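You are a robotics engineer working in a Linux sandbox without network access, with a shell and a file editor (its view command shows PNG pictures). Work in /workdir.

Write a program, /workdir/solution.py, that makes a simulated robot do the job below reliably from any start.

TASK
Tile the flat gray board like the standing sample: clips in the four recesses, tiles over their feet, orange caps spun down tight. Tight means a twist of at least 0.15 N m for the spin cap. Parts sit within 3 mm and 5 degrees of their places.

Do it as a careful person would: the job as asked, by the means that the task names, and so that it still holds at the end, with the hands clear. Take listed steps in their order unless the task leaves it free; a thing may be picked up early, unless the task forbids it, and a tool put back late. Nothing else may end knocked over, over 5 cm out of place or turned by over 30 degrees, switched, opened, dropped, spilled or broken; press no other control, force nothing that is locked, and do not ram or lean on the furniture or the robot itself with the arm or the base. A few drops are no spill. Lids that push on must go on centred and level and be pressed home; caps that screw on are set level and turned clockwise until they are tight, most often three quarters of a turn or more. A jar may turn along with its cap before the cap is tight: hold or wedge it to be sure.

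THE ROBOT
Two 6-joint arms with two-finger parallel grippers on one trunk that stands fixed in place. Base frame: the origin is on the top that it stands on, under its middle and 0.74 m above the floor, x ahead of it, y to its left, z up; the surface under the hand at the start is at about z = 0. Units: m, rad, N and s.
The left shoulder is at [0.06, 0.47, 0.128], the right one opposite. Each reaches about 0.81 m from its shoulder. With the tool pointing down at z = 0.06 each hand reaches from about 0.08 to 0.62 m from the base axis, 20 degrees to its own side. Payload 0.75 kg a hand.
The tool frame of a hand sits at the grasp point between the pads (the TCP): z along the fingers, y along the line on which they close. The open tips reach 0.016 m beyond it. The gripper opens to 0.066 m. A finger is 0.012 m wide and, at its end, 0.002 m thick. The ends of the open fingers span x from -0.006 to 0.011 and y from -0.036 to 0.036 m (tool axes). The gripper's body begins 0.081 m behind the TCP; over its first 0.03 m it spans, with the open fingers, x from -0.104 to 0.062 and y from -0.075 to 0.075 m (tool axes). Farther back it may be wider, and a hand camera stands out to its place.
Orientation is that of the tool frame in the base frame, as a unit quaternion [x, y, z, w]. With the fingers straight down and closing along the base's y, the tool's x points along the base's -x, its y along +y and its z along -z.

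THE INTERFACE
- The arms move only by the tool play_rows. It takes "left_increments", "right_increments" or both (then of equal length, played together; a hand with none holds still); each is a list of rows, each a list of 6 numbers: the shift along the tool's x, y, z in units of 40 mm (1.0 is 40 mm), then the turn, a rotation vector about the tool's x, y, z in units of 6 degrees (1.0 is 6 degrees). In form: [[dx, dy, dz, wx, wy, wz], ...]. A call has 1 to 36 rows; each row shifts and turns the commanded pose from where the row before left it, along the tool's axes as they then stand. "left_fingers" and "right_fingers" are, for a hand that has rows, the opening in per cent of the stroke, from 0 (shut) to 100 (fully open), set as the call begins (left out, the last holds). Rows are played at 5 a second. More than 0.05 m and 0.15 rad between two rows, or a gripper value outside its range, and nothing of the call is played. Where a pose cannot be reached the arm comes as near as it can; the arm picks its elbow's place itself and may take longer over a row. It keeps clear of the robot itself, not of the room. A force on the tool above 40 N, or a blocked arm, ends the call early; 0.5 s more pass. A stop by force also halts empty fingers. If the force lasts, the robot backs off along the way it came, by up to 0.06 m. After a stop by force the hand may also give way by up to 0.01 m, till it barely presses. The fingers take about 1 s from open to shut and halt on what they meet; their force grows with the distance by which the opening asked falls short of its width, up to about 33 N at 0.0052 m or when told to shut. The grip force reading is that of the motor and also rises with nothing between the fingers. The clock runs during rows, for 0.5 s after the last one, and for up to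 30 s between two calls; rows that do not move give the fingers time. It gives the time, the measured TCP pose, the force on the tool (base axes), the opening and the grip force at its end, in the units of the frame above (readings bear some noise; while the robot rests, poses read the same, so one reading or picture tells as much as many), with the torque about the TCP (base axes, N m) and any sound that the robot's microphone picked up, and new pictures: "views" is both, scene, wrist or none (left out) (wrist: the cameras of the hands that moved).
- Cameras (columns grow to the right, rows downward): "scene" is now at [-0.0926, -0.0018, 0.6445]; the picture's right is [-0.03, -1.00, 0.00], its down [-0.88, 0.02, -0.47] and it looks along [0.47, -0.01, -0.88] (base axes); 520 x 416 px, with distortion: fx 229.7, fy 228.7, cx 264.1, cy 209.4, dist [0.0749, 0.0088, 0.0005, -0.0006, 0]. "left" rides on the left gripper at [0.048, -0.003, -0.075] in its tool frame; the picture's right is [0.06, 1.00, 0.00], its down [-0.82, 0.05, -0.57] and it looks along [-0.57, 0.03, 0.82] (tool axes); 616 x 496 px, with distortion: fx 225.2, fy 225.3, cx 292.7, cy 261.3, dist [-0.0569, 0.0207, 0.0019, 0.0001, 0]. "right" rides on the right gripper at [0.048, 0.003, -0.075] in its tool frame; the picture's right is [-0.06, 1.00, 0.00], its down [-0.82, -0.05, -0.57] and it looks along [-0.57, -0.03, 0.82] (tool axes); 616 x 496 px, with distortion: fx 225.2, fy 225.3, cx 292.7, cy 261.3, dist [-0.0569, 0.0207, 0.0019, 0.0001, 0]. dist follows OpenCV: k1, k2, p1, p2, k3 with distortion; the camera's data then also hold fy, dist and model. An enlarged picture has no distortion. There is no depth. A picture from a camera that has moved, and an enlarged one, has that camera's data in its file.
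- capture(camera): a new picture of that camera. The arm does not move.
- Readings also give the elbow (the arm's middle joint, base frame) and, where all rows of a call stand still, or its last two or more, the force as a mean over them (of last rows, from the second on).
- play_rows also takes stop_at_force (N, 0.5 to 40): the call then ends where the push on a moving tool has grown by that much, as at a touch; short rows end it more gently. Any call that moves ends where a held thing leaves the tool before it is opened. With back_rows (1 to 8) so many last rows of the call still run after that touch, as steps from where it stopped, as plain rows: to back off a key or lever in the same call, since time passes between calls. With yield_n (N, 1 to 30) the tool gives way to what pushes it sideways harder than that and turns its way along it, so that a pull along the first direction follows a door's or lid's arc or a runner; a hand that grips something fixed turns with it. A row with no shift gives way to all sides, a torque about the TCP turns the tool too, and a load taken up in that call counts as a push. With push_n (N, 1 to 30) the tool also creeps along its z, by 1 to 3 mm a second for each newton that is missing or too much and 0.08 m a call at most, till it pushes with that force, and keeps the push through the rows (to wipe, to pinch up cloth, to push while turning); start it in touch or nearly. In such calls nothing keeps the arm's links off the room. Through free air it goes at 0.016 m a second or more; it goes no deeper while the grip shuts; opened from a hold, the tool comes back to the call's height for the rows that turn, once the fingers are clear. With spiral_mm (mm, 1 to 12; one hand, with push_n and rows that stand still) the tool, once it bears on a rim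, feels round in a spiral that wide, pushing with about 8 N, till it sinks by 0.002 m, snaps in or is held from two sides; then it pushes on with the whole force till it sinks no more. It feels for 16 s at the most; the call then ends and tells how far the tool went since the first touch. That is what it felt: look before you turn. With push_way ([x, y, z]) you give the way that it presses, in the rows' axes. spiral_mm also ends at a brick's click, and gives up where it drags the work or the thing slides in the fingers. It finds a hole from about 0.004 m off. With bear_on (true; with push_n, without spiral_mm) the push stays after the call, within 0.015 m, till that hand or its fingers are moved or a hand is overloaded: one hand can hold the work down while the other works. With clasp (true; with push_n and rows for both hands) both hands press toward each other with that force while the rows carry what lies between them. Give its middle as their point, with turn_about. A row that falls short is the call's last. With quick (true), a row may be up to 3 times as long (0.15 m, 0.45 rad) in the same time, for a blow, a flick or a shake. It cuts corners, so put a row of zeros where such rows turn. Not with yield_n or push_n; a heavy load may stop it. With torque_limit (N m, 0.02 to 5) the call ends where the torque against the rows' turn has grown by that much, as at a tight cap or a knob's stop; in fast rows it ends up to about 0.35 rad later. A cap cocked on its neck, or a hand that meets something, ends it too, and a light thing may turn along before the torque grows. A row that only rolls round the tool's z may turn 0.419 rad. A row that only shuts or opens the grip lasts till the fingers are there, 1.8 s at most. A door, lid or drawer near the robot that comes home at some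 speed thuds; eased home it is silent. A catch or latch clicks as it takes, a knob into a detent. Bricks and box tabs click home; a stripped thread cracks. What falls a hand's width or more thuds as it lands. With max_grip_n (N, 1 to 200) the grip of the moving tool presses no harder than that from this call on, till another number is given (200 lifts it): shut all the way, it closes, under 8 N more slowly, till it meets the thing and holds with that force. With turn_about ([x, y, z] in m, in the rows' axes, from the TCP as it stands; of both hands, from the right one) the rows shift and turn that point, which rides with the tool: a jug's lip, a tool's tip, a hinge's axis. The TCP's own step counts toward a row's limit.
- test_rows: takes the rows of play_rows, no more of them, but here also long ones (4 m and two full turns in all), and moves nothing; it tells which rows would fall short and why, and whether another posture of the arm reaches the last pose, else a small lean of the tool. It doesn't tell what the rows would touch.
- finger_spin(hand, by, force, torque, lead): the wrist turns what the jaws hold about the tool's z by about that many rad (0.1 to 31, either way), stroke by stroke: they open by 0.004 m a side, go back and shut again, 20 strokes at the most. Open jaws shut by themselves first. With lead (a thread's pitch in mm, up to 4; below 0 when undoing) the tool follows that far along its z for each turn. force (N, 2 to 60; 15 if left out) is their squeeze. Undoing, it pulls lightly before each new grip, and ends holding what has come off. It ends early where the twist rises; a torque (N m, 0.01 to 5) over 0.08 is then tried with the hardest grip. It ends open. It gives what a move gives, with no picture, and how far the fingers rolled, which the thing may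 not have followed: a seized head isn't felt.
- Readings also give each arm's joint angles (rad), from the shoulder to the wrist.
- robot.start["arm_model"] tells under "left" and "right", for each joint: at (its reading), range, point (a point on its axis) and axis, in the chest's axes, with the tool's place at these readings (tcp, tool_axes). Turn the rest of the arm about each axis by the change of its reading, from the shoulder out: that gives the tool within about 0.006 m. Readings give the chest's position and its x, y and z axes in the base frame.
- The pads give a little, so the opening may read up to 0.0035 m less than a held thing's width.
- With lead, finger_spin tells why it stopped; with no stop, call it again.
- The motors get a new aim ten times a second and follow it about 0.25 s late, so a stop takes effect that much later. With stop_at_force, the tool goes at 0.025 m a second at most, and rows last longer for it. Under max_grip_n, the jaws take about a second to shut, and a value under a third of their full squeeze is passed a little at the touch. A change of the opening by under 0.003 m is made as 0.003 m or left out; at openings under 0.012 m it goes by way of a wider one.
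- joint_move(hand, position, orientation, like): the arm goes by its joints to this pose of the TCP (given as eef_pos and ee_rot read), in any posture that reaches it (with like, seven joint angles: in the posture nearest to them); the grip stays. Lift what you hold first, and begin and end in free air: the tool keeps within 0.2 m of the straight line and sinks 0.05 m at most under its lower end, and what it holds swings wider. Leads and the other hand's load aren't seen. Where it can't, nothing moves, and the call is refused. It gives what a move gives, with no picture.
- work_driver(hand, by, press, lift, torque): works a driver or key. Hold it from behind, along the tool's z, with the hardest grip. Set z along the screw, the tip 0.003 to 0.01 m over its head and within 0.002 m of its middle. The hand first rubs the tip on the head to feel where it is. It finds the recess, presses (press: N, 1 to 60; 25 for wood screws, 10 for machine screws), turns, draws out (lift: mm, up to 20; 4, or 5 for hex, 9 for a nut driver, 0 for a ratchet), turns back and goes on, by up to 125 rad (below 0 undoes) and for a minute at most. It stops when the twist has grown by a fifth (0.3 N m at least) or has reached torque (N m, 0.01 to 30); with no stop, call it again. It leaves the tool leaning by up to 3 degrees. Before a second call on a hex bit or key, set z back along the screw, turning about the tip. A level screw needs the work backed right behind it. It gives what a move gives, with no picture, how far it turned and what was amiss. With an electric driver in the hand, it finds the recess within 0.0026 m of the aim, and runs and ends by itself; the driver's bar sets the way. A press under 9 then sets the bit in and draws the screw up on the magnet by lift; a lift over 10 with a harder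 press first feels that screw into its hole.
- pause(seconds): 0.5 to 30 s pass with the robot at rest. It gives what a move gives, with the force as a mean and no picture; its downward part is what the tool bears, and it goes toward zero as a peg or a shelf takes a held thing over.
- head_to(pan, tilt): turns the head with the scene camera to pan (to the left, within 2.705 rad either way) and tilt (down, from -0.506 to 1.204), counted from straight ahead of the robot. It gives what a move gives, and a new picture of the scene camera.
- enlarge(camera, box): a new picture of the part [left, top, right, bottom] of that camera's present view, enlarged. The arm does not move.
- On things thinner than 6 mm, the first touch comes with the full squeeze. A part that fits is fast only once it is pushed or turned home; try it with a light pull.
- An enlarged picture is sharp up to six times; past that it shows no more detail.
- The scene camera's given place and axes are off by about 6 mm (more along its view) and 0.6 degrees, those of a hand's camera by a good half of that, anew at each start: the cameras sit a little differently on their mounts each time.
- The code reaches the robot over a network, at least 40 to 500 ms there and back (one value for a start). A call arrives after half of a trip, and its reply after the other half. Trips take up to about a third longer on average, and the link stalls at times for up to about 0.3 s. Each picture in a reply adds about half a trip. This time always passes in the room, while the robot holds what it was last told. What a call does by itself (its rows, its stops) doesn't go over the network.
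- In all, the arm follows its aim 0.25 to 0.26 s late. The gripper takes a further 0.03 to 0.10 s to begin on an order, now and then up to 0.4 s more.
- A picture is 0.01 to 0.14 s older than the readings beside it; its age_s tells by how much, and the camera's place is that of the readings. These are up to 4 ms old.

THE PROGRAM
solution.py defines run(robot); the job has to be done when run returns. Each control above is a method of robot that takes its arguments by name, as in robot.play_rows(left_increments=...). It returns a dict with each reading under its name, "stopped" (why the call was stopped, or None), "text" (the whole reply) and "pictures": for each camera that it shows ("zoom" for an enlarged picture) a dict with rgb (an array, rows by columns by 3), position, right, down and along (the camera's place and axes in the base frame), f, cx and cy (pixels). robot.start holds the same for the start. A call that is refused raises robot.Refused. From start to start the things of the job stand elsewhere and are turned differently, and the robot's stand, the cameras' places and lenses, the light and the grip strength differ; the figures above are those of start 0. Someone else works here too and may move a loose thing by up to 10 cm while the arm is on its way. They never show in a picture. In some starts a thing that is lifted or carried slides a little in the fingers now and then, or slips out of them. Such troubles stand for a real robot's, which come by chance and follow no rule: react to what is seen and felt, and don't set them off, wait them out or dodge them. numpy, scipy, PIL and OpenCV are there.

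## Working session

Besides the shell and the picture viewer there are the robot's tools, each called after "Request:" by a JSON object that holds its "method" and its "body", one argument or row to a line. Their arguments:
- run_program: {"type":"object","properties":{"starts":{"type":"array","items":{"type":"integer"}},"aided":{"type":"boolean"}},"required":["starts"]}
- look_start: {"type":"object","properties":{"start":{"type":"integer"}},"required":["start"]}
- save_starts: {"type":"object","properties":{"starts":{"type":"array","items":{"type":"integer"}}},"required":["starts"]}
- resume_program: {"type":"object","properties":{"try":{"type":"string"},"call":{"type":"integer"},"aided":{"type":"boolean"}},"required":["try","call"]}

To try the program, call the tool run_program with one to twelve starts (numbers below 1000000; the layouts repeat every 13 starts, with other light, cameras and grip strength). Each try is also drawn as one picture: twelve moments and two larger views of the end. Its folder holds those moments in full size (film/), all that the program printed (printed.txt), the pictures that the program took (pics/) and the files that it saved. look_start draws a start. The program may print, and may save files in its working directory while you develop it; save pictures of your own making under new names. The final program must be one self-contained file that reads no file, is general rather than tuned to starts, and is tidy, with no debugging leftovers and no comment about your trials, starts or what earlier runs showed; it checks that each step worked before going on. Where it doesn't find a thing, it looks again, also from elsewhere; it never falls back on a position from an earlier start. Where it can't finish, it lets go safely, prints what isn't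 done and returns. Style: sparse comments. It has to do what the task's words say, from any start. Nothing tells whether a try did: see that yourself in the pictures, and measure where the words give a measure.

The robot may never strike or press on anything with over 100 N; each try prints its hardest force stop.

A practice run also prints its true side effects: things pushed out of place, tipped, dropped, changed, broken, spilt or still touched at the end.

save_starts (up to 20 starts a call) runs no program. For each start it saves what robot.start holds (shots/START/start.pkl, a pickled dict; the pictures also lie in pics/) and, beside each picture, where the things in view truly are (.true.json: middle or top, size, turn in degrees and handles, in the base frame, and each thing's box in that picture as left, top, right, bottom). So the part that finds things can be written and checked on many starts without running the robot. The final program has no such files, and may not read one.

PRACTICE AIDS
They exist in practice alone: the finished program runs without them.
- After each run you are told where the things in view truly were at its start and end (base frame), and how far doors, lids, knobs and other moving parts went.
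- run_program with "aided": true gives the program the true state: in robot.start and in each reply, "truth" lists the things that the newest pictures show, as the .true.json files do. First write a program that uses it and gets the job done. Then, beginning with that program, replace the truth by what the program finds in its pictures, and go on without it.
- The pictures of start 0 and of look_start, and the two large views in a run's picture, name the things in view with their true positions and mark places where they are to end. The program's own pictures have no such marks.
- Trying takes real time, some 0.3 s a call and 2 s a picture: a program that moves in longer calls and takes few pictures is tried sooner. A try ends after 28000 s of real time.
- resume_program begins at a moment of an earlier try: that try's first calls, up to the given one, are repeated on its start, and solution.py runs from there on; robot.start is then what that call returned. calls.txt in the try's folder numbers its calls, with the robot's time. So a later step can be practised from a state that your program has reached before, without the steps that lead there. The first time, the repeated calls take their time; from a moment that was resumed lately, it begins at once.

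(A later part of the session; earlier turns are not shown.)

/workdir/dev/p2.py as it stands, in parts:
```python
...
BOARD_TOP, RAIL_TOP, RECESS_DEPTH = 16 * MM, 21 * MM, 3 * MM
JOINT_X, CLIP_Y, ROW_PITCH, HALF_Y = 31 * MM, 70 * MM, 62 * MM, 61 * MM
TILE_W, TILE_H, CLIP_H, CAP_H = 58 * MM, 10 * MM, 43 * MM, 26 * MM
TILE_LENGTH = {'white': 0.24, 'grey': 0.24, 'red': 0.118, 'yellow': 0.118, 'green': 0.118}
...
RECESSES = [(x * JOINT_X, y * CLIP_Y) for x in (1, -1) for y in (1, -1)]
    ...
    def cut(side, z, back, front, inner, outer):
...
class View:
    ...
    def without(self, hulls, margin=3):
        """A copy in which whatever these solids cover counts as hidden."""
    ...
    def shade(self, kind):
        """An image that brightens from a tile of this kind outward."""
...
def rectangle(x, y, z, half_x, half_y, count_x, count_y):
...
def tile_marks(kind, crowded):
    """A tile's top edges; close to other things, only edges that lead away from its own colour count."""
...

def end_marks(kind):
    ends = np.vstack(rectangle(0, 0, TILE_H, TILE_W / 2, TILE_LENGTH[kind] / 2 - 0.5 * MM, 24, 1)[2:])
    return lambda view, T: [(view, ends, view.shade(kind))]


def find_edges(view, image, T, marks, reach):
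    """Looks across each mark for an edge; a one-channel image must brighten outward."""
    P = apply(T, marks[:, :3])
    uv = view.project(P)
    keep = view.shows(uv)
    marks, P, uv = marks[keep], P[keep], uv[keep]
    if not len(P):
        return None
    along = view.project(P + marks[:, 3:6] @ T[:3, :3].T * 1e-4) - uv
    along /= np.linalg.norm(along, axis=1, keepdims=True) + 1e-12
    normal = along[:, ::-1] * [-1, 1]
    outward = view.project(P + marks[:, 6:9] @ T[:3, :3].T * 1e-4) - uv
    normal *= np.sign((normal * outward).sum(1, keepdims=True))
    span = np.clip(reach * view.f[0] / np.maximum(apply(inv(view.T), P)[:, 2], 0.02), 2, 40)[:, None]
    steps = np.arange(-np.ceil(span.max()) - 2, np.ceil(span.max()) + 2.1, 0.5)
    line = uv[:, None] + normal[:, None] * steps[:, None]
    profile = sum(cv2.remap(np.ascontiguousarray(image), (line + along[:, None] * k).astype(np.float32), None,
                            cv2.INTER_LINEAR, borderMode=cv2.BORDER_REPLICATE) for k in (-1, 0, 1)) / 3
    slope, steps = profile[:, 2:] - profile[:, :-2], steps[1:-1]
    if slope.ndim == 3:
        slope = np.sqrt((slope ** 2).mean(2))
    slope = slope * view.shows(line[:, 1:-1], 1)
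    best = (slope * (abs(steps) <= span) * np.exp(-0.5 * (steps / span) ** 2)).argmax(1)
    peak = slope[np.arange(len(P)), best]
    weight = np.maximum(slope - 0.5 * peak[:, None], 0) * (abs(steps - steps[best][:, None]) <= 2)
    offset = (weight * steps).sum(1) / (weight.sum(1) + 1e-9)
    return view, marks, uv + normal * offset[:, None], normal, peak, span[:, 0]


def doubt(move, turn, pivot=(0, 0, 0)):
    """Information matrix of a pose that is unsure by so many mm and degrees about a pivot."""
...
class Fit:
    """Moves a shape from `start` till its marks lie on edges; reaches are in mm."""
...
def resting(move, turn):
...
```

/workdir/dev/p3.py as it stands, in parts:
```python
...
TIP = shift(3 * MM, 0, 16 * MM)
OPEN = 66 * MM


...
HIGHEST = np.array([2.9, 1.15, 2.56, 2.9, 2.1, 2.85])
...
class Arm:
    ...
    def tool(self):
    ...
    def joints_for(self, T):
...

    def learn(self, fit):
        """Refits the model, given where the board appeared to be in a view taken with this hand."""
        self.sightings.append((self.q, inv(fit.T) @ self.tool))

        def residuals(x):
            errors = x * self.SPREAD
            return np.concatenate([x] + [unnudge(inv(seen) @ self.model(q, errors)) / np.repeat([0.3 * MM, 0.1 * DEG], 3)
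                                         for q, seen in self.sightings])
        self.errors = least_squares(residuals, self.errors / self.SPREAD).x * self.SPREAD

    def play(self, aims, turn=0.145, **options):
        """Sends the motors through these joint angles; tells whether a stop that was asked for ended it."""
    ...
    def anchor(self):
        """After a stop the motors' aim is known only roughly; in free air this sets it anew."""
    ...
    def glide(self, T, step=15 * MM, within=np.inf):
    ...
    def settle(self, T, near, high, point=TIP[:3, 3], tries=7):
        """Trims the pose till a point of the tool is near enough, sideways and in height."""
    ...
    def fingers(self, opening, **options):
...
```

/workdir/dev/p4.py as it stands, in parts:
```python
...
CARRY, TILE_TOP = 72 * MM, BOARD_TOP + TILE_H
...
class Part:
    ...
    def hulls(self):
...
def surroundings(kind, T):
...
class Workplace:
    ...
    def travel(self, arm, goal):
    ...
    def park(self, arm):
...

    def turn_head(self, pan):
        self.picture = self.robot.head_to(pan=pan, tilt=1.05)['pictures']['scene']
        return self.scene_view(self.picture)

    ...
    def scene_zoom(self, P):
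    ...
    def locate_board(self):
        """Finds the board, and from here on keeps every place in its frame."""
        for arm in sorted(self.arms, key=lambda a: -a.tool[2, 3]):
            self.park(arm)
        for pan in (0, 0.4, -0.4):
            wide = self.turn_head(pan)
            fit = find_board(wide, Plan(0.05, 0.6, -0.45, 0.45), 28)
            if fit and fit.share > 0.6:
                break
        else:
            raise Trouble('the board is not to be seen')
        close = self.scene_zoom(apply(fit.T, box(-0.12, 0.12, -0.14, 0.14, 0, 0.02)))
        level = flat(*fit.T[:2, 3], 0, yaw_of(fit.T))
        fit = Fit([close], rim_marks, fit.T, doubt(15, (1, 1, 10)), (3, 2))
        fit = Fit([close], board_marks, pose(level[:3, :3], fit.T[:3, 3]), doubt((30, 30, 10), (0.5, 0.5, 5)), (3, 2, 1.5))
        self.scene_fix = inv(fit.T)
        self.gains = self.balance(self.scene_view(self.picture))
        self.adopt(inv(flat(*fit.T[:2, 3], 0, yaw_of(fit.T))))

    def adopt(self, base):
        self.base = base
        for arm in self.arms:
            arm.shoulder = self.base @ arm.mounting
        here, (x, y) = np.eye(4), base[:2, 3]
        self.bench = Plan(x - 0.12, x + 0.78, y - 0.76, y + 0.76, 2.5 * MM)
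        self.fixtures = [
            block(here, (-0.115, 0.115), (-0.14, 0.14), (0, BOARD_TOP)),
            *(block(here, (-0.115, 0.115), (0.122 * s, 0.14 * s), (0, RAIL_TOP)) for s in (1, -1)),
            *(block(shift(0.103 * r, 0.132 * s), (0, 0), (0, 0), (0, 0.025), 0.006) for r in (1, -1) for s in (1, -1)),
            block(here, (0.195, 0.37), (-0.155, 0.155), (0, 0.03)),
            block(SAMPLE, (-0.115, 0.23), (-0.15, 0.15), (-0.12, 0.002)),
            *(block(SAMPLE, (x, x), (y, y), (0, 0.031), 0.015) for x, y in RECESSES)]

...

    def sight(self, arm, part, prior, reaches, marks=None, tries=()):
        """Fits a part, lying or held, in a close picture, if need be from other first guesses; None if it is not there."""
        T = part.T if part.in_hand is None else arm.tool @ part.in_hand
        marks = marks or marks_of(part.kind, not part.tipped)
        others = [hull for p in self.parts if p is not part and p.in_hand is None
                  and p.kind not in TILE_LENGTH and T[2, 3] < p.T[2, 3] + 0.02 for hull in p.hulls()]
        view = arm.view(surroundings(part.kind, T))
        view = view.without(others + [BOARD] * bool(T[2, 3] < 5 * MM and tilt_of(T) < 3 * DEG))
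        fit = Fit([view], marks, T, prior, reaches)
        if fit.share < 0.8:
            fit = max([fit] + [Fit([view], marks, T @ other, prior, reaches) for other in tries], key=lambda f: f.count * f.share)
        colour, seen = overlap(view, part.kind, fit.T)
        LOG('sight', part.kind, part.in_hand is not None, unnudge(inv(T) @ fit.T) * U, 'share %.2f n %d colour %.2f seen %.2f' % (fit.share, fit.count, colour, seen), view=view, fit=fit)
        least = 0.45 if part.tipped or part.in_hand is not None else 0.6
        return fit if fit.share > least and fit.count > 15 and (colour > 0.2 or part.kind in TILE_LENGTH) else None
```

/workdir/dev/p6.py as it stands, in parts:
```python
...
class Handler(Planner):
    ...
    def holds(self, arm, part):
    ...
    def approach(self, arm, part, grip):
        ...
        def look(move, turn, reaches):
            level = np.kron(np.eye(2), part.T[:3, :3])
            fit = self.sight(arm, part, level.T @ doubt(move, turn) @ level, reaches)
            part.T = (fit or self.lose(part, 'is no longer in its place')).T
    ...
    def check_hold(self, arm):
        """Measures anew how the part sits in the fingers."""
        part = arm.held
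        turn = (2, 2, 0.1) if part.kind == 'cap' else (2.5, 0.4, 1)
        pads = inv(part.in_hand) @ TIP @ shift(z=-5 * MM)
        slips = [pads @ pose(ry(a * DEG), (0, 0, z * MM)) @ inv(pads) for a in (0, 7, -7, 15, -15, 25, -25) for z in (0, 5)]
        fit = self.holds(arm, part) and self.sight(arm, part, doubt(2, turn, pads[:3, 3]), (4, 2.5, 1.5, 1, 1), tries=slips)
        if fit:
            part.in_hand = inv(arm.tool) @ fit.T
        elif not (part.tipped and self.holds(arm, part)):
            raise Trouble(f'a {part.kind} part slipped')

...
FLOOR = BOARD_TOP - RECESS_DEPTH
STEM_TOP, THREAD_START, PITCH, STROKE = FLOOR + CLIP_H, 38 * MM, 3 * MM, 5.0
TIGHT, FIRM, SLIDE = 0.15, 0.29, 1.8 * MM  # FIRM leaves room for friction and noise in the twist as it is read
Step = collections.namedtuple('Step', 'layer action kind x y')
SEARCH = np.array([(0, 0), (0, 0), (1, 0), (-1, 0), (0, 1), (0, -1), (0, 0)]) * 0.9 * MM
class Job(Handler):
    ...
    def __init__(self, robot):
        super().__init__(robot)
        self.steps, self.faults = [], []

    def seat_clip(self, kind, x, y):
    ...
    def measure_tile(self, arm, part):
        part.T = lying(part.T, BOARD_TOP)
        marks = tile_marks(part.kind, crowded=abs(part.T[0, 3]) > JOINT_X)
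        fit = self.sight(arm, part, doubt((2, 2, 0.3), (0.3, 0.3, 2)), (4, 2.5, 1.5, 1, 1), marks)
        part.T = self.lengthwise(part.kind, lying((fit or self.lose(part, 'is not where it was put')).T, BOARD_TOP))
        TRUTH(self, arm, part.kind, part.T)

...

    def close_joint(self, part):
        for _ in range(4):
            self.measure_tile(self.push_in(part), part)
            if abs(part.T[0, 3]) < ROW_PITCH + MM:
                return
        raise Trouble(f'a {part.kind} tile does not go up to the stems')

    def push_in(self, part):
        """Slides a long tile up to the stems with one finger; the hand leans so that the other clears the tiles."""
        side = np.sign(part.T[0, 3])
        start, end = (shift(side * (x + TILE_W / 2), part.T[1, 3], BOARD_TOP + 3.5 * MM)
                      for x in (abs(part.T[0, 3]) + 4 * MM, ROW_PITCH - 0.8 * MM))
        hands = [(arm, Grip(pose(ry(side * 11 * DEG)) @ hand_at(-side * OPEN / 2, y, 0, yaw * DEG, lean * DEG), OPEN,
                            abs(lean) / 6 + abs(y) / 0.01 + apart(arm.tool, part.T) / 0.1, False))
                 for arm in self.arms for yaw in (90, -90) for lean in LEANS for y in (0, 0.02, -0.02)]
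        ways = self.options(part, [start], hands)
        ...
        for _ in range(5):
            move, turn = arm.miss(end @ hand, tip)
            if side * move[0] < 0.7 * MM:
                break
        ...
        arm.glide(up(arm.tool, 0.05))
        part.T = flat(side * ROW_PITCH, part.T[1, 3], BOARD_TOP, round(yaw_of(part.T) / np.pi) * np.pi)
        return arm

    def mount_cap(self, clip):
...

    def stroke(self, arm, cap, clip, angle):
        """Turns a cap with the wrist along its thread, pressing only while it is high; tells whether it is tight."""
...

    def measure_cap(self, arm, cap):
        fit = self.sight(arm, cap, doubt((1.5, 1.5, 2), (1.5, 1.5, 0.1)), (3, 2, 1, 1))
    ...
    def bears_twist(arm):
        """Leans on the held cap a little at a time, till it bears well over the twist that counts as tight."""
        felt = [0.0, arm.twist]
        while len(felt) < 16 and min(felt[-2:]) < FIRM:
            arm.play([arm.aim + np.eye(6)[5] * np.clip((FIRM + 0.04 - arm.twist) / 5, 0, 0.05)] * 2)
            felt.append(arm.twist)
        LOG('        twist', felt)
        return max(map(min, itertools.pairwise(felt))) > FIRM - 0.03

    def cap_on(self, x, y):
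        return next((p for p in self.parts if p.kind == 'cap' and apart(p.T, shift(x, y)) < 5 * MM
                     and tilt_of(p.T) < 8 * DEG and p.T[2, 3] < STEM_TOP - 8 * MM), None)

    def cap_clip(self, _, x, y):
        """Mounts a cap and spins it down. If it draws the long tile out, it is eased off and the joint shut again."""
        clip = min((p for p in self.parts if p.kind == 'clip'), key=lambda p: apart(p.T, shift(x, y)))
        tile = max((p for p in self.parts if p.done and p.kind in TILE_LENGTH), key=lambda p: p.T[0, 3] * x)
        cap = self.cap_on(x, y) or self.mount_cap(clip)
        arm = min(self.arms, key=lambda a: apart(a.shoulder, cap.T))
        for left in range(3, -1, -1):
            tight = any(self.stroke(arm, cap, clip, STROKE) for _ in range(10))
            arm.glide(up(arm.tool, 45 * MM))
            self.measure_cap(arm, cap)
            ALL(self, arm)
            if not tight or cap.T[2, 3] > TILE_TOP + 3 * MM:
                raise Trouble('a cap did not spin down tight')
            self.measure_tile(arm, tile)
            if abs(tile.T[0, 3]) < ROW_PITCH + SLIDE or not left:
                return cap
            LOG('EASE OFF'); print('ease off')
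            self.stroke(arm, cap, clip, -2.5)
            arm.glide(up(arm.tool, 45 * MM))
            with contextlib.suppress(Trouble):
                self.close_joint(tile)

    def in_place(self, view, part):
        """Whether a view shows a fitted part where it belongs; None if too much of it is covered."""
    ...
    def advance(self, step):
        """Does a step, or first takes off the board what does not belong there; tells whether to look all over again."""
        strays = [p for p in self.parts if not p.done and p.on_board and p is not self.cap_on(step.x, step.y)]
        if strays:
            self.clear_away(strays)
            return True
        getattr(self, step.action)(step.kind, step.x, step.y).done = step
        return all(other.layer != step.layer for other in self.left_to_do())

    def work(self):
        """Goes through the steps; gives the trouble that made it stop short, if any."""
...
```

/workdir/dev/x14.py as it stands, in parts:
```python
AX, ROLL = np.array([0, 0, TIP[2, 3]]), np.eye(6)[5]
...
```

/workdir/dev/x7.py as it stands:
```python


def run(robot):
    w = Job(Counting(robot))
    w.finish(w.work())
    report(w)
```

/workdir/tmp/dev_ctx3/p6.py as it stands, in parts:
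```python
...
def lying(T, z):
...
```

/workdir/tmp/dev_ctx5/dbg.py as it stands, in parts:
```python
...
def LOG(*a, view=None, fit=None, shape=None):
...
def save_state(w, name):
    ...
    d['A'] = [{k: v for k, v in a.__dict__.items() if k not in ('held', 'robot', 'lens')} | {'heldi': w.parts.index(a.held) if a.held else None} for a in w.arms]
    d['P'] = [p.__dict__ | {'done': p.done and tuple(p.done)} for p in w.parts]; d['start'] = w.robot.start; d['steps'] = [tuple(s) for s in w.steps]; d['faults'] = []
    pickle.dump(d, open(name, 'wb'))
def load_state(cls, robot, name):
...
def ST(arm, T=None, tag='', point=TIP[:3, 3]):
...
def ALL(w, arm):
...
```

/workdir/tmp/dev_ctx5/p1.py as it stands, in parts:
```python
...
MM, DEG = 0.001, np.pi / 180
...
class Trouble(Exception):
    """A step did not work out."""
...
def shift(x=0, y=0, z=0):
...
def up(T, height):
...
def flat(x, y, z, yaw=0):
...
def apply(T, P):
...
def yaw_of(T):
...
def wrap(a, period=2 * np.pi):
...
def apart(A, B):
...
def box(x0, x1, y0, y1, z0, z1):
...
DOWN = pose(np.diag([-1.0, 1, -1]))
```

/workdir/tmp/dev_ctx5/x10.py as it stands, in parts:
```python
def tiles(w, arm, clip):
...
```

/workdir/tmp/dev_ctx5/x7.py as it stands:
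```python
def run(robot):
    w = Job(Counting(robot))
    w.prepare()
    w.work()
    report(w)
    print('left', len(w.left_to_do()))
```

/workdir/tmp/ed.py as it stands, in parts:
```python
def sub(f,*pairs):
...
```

View /workdir/tmp/m.png

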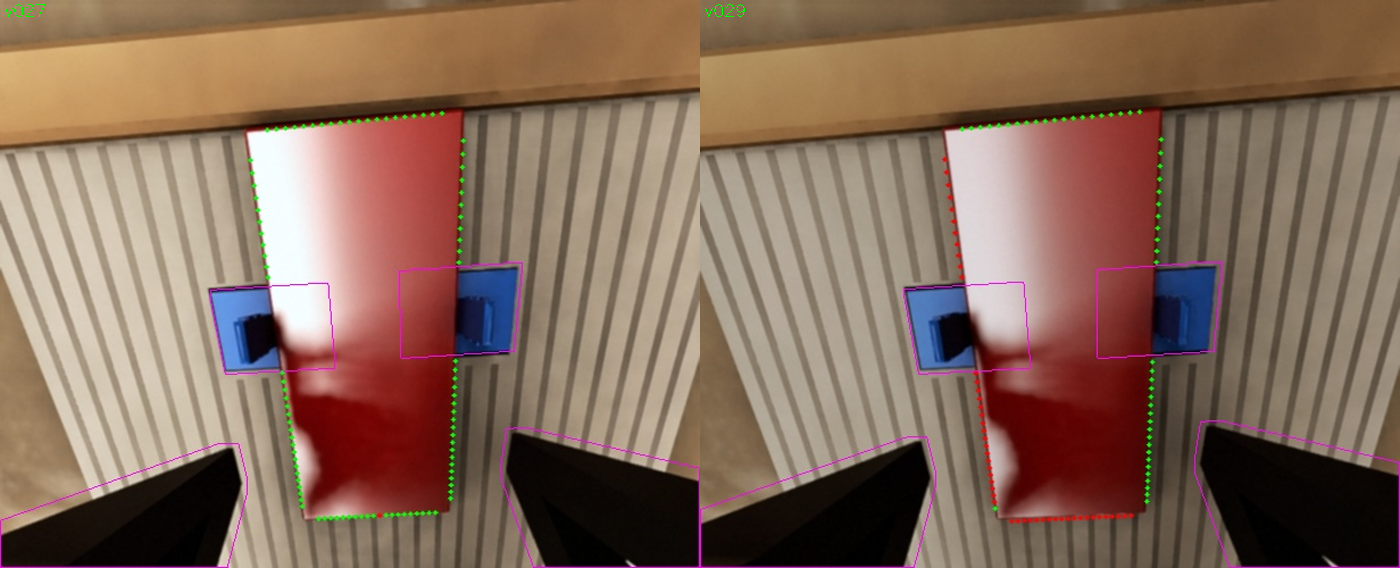

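```bash
cd /workdir && cat > tmp/e6.py <<'EOF'
from ed import *
cut('p2.py', 'def end_marks(kind):', 'def find_edges(', '''def end_marks(kind, far_marks=0):
    """A tile's ends and, if asked for, its far edge; the near one has a bright bevel."""
    *sides, a, b = rectangle(0, 0, TILE_H, TILE_W / 2 - 0.5 * MM, TILE_LENGTH[kind] / 2 - 0.5 * MM, 24, far_marks)
    return lambda view, T: [(view, np.vstack([a, b, sides[int(T[0, 0] < 0)]]), view.shade(kind))]


''')
sub('p4.py', '''    def sight(self, arm, part, prior, reaches, marks=None, tries=()):''', '''    def sight(self, arm, part, prior, reaches, marks=None, tries=(), least=0.6):''',
'''        least = 0.45 if part.tipped or part.in_hand is not None else 0.6
        return fit if fit.share > least and fit.count > 15 and (colour > 0.2 or part.kind in TILE_LENGTH) else None''',
'''        tinted = colour > 0.2 or part.kind in TILE_LENGTH or part.in_hand is not None
        return fit if fit.share > least and fit.count > 15 and tinted else None''')
sub('p6.py', '''            fit = self.sight(arm, part, level.T @ doubt(move, turn) @ level, reaches)''',
'''            fit = self.sight(arm, part, level.T @ doubt(move, turn) @ level, reaches, least=0.45 if part.tipped else 0.6)''',
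'''        fit = self.holds(arm, part) and self.sight(arm, part, doubt(2, turn, pads[:3, 3]), (4, 2.5, 1.5, 1, 1), tries=slips)
''', '''        prior = doubt(2, turn, pads[:3, 3])
        fit = self.holds(arm, part) and self.sight(arm, part, prior, (4, 2.5, 1.5, 1, 1), tries=slips, least=0.45)
''',
'''        marks = tile_marks(part.kind, crowded=abs(part.T[0, 3]) > JOINT_X)
        fit = self.sight(arm, part, doubt((2, 2, 0.3), (0.3, 0.3, 2)), (4, 2.5, 1.5, 1, 1), marks)
''', '''        marks = tile_marks(part.kind, crowded=abs(part.T[0, 3]) > JOINT_X)
        fit = self.sight(arm, part, doubt((2, 2, 0.3), (0.3, 0.3, 2)), (4, 2.5, 1.5, 1, 1), marks, least=0.35)
''',
'''        part.T = flat(side * ROW_PITCH, part.T[1, 3], BOARD_TOP, round(yaw_of(part.T) / np.pi) * np.pi)
        return arm
''', '''        part.T = flat(side * ROW_PITCH, part.T[1, 3], BOARD_TOP, round(yaw_of(part.T) / np.pi) * np.pi)
''',
'''FLOOR + CLIP_H, 38 * MM, 3 * MM, 5.0''', '''FLOOR + CLIP_H, 38 * MM, 3 * MM, 4.8''',
'''TIGHT, FIRM, SLIDE = 0.15, 0.29, 1.8 * MM  # FIRM leaves room for friction and noise in the twist as it is read''',
'''TIGHT, FIRM = 0.15, 0.29  # N m; the second leaves room for the wrist's own friction in the reading''',
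'''        self.steps, self.faults = [], []
''', '''        self.steps, self.faults, self.mended = [], [], 0
''')
cut('p6.py', '    def close_joint(self, part):', '    def push_in(self', '''    def creep(self, tile):
        """How far a long tile lies outward of its place, as the head sees it with the hands out of the way."""
        self.park_both()
        view = self.scene_zoom(surroundings(tile.kind, tile.T))
        view = view.without([hull for p in self.parts if p.kind not in TILE_LENGTH for hull in p.hulls()])
        fit = Fit([view], end_marks(tile.kind, 70), tile.T, resting(3, 2), (5, 3.5, 2.5, 1.5, 1.5), 5)
        LOG('creep', fit.T[:2, 3] * 1000, 'yaw %.1f share %.2f n %d' % (wrap(yaw_of(fit.T), np.pi) / DEG, fit.share, fit.count), view=view if fit.share < 0.8 else None, fit=fit)
        if fit.share < 0.5:
            raise Trouble(f'a {tile.kind} tile is not where it was put')
        tile.T = lying(fit.T, BOARD_TOP)
        return abs(tile.T[0, 3]) - ROW_PITCH

    def close_joint(self, tile, pushes=4):
        while self.creep(tile) > 0.8 * MM:
            if not pushes:
                raise Trouble(f'a {tile.kind} tile does not go up to the stems')
            self.push_in(tile)
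            pushes -= 1

''')
cut('p6.py', '    def stroke(self', '    def measure_cap(self', '''    def spin(self, cap, angles, stop_above=-1.0):
        """Turns a cap stroke by stroke till it is tight or has come down to a height; tells whether it is tight."""
        arm = min(self.arms, key=lambda a: apart(a.shoulder, cap.T))
        clip, tight = self.nearest('clip', cap.T), False
        arm.opening = CAP_OPENING
        self.travel(arm, arm.upright(up(lying(clip.T, 0), CARRY), -angles[0] / 2))
        for angle in angles:
            arm.play([np.r_[arm.aim[:5], a] for a in np.linspace(arm.aim[5], -angle / 2, 14)[1:]], 0.41)
            self.measure_cap(arm, cap)
            if cap.T[2, 3] < TILE_TOP + stop_above:
                break
            arm.settle(arm.upright(lying(clip.T, cap.T[2, 3] + 13 * MM), -angle / 2), 0.7 * MM, 3 * MM, ROLL_AXIS)
            ST(arm, arm.upright(lying(clip.T, cap.T[2, 3] + 13 * MM), -angle / 2), 'ready', ROLL_AXIS)
            tight = self.stroke(arm, max(cap.T[2, 3] - TILE_TOP - MM, 0), angle)
            if tight:
                break
        arm.glide(up(arm.tool, CARRY - apply(arm.tool, ROLL_AXIS)[2]))
        self.measure_cap(arm, cap)
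        ALL(self, arm)
        return tight

    def stroke(self, arm, gap, angle):
        """Grips a cap and rolls the wrist along its thread, pressing only while the cap is well above the tiles."""
        arm.fingers(0)
        down = (arm.joints_for(up(arm.tool, -MM)) - arm.q) / MM
        press = 2 * MM * (gap > 4 * MM)
        aims = [arm.aim + ROLL * a + down * (np.clip(a * 2.5, 0, 1) * press + min(a / (2 * np.pi) * PITCH, gap))
                for a in np.linspace(0, angle, 36)[1:]]
        stopped = arm.play(aims, torque_limit=TIGHT) if angle > 0 else arm.play(aims)
        ST(arm, None, 'turned', ROLL_AXIS); LOG('        ', arm.q[5], arm.reply[arm.hand + '_torque'])
        tight = stopped and self.bears_twist(arm)
        arm.opening = CAP_OPENING
        arm.play([arm.aim - down * press * (not stopped)] * 2)
        arm.anchor()
        return tight

''')
cut('p6.py', '''        felt = [0.0, arm.twist]
''', '''    def cap_on(self''', '''        felt = [0.0, arm.twist]
        while min(felt[-2:]) < FIRM and len(felt) < 30 and arm.q[5] < HIGHEST[5]:
            arm.play([arm.aim + ROLL * np.clip((FIRM + 0.04 - arm.twist) / 5, 0.015, 0.06) * (arm.twist < FIRM + 0.03)] * 2)
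            felt.append(arm.twist)
        LOG('        twist', felt)
        return max(map(min, itertools.pairwise(felt))) > FIRM - 0.03

    def nearest(self, kind, T):
        return min((p for p in self.parts if p.kind == kind), key=lambda p: apart(p.T, T))

    def long_tiles(self):
        return {np.sign(p.done.x): p for p in self.parts if p.done and p.done.layer == 2}

''')
cut('p6.py', '    def cap_clip(self', '    def in_place(self', '''    def cap_clip(self, _, x, y):
        """Mounts a cap and spins it nearly down, shuts the joint if that has opened it, then tightens the cap."""
        cap = self.cap_on(x, y) or self.mount_cap(self.nearest('clip', shift(x, y)))
        tight = self.spin(cap, [STROKE] * 9, stop_above=2.5 * MM)
        if not tight and not any(p.done and p.kind == 'cap' and p.done.x == x for p in self.parts):
            self.close_joint(self.long_tiles()[np.sign(x)])
        if not (tight or self.spin(cap, [STROKE] * 4)) or cap.T[2, 3] > TILE_TOP + 3 * MM:
            raise Trouble('a cap did not spin down tight')
        return cap

    def mend_joints(self):
        """Where a long tile has crept out under its caps, eases them off and pushes it back; they are then due again."""
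        for side, tile in self.long_tiles().items():
            if self.creep(tile) > (1.8 + 0.25 * self.mended) * MM and self.mended < 5:
                LOG('EASE OFF'); print('ease off')
                self.mended += 1
                for cap in [p for p in self.parts if p.kind == 'cap' and p.done and p.done.x * side > 0]:
                    cap.done = None
                    self.spin(cap, [-2.2])
                self.close_joint(tile)

''')
sub('p6.py', '''        strays = [p for p in self.parts if not p.done and p.on_board and p is not self.cap_on(step.x, step.y)]
''', '''        mounted = [self.cap_on(*r) for r in RECESSES]
        strays = [p for p in self.parts if not p.done and p.on_board and p not in mounted]
''', '''(step.kind, step.x, step.y).done = step
''', '''(step.kind, step.x, step.y).done = step
        if step.kind == 'cap':
            self.mend_joints()
''', '''        for arm in self.arms:
            self.park(arm)
        view = self.scene_zoom(box(''', '''        self.park_both()
        view = self.scene_zoom(box(''',
'''Step = collections''', '''CAP_OPENING, ROLL = 40 * MM, np.eye(6)[5]
Step = collections''')
sub('p4.py', '''    def turn_head(self, pan):''', '''    def park_both(self):
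        for arm in sorted(self.arms, key=lambda a: -a.tool[2, 3]):
            self.park(arm)

    def turn_head(self, pan):''',
'''        for arm in sorted(self.arms, key=lambda a: -a.tool[2, 3]):
            self.park(arm)
        for pan in''', '''        self.park_both()
        for pan in''',
'''        for arm in self.arms:
            self.park(arm)
        wide, corner''', '''        self.park_both()
        wide, corner''')
sub('p3.py', '''OPEN = 66 * MM
''', '''ROLL_AXIS = np.array([0, 0, TIP[2, 3]])
OPEN = 66 * MM
''', '''    def learn(self, fit):''', '''    def upright(self, spot, roll):
        """The pose with the fingers straight down on a spot and the wrist's last joint at this angle."""
        T = shift(*spot[:3, 3]) @ DOWN @ shift(*-ROLL_AXIS)
        return T @ flat(0, 0, 0, roll - self.joints_for(T)[5])

    def learn(self, fit):''')
sub('dbg.py', "d['faults'] = []\n    for p in d.pop", "d['faults'] = []; d.setdefault('mended', 0)\n    for p in d.pop")
EOF
cd tmp && python3 e6.py; cd .. && sed -i 's/arm.upright(up(lying(clip.T, 0), CARRY), /arm.upright(lying(clip.T, CARRY), /' dev/p6.py && ./build.sh dev/dbg.py dev/x7.py && python3 tmp/names.py; grep -n "def spin" -A 22 dev/p6.py
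```

```text
undefined set()
self attrs undefined set()
unused ['st', 'truth_of', 'resume', 'run', 'seat_clip', 'lay_half', 'lay_long', 'cap_clip', 'MOVES']
344:    def spin(self, cap, angles, stop_above=-1.0):
345-        """Turns a cap stroke by stroke till it is tight or has come down to a height; tells whether it is tight."""
346-        arm = min(self.arms, key=lambda a: apart(a.shoulder, cap.T))
347-        clip, tight = self.nearest('clip', cap.T), False
348-        arm.opening = CAP_OPENING
349-        self.travel(arm, arm.upright(lying(clip.T, CARRY), -angles[0] / 2))
350-        for angle in angles:
351-            arm.play([np.r_[arm.aim[:5], a] for a in np.linspace(arm.aim[5], -angle / 2, 14)[1:]], 0.41)
352-            self.measure_cap(arm, cap)
353-            if cap.T[2, 3] < TILE_TOP + stop_above:
354-                break
355-            arm.settle(arm.upright(lying(clip.T, cap.T[2, 3] + 13 * MM), -angle / 2), 0.7 * MM, 3 * MM, ROLL_AXIS)
356-            ST(arm, arm.upright(lying(clip.T, cap.T[2, 3] + 13 * MM), -angle / 2), 'ready', ROLL_AXIS)
357-            tight = self.stroke(arm, max(cap.T[2, 3] - TILE_TOP - MM, 0), angle)
358-            if tight:
359-                break
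360-        arm.glide(up(arm.tool, CARRY - apply(arm.tool, ROLL_AXIS)[2]))
361-        self.measure_cap(arm, cap)
362-        ALL(self, arm)
363-        return tight
364-
365-    def stroke(self, arm, gap, angle):
366-        """Grips a cap and rolls the wrist along its thread, pressing only while the cap is well above the tiles."""
```

```bash
cd /workdir && cat > tmp/e7.py <<'EOF'
from ed import *
cut('p6.py', '    def close_joint(self', '    def push_in(self', '''    def close_joint(self, tile):
        for _ in range(3):
            if self.creep(tile) < 0.8 * MM:
                return
            self.push_in(tile)
        if self.creep(tile) > 2 * MM:
            raise Trouble(f'a {tile.kind} tile does not go up to the stems')

''')
sub('p6.py', '''            arm.play([np.r_[arm.aim[:5], a] for a in np.linspace(arm.aim[5], -angle / 2, 14)[1:]], 0.41)
''', '''            arm.play([np.r_[arm.aim[:5], a] for a in np.linspace(arm.aim[5], -angle / 2, 5)[1:]], 0.41)
''')
EOF
cd tmp && python3 e7.py; cd .. && ./build.sh dev/dbg.py dev/x7.py && python3 tmp/names.py
```

```text
undefined set()
self attrs undefined set()
unused ['st', 'truth_of', 'resume', 'run', 'seat_clip', 'lay_half', 'lay_long', 'cap_clip', 'MOVES']
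```

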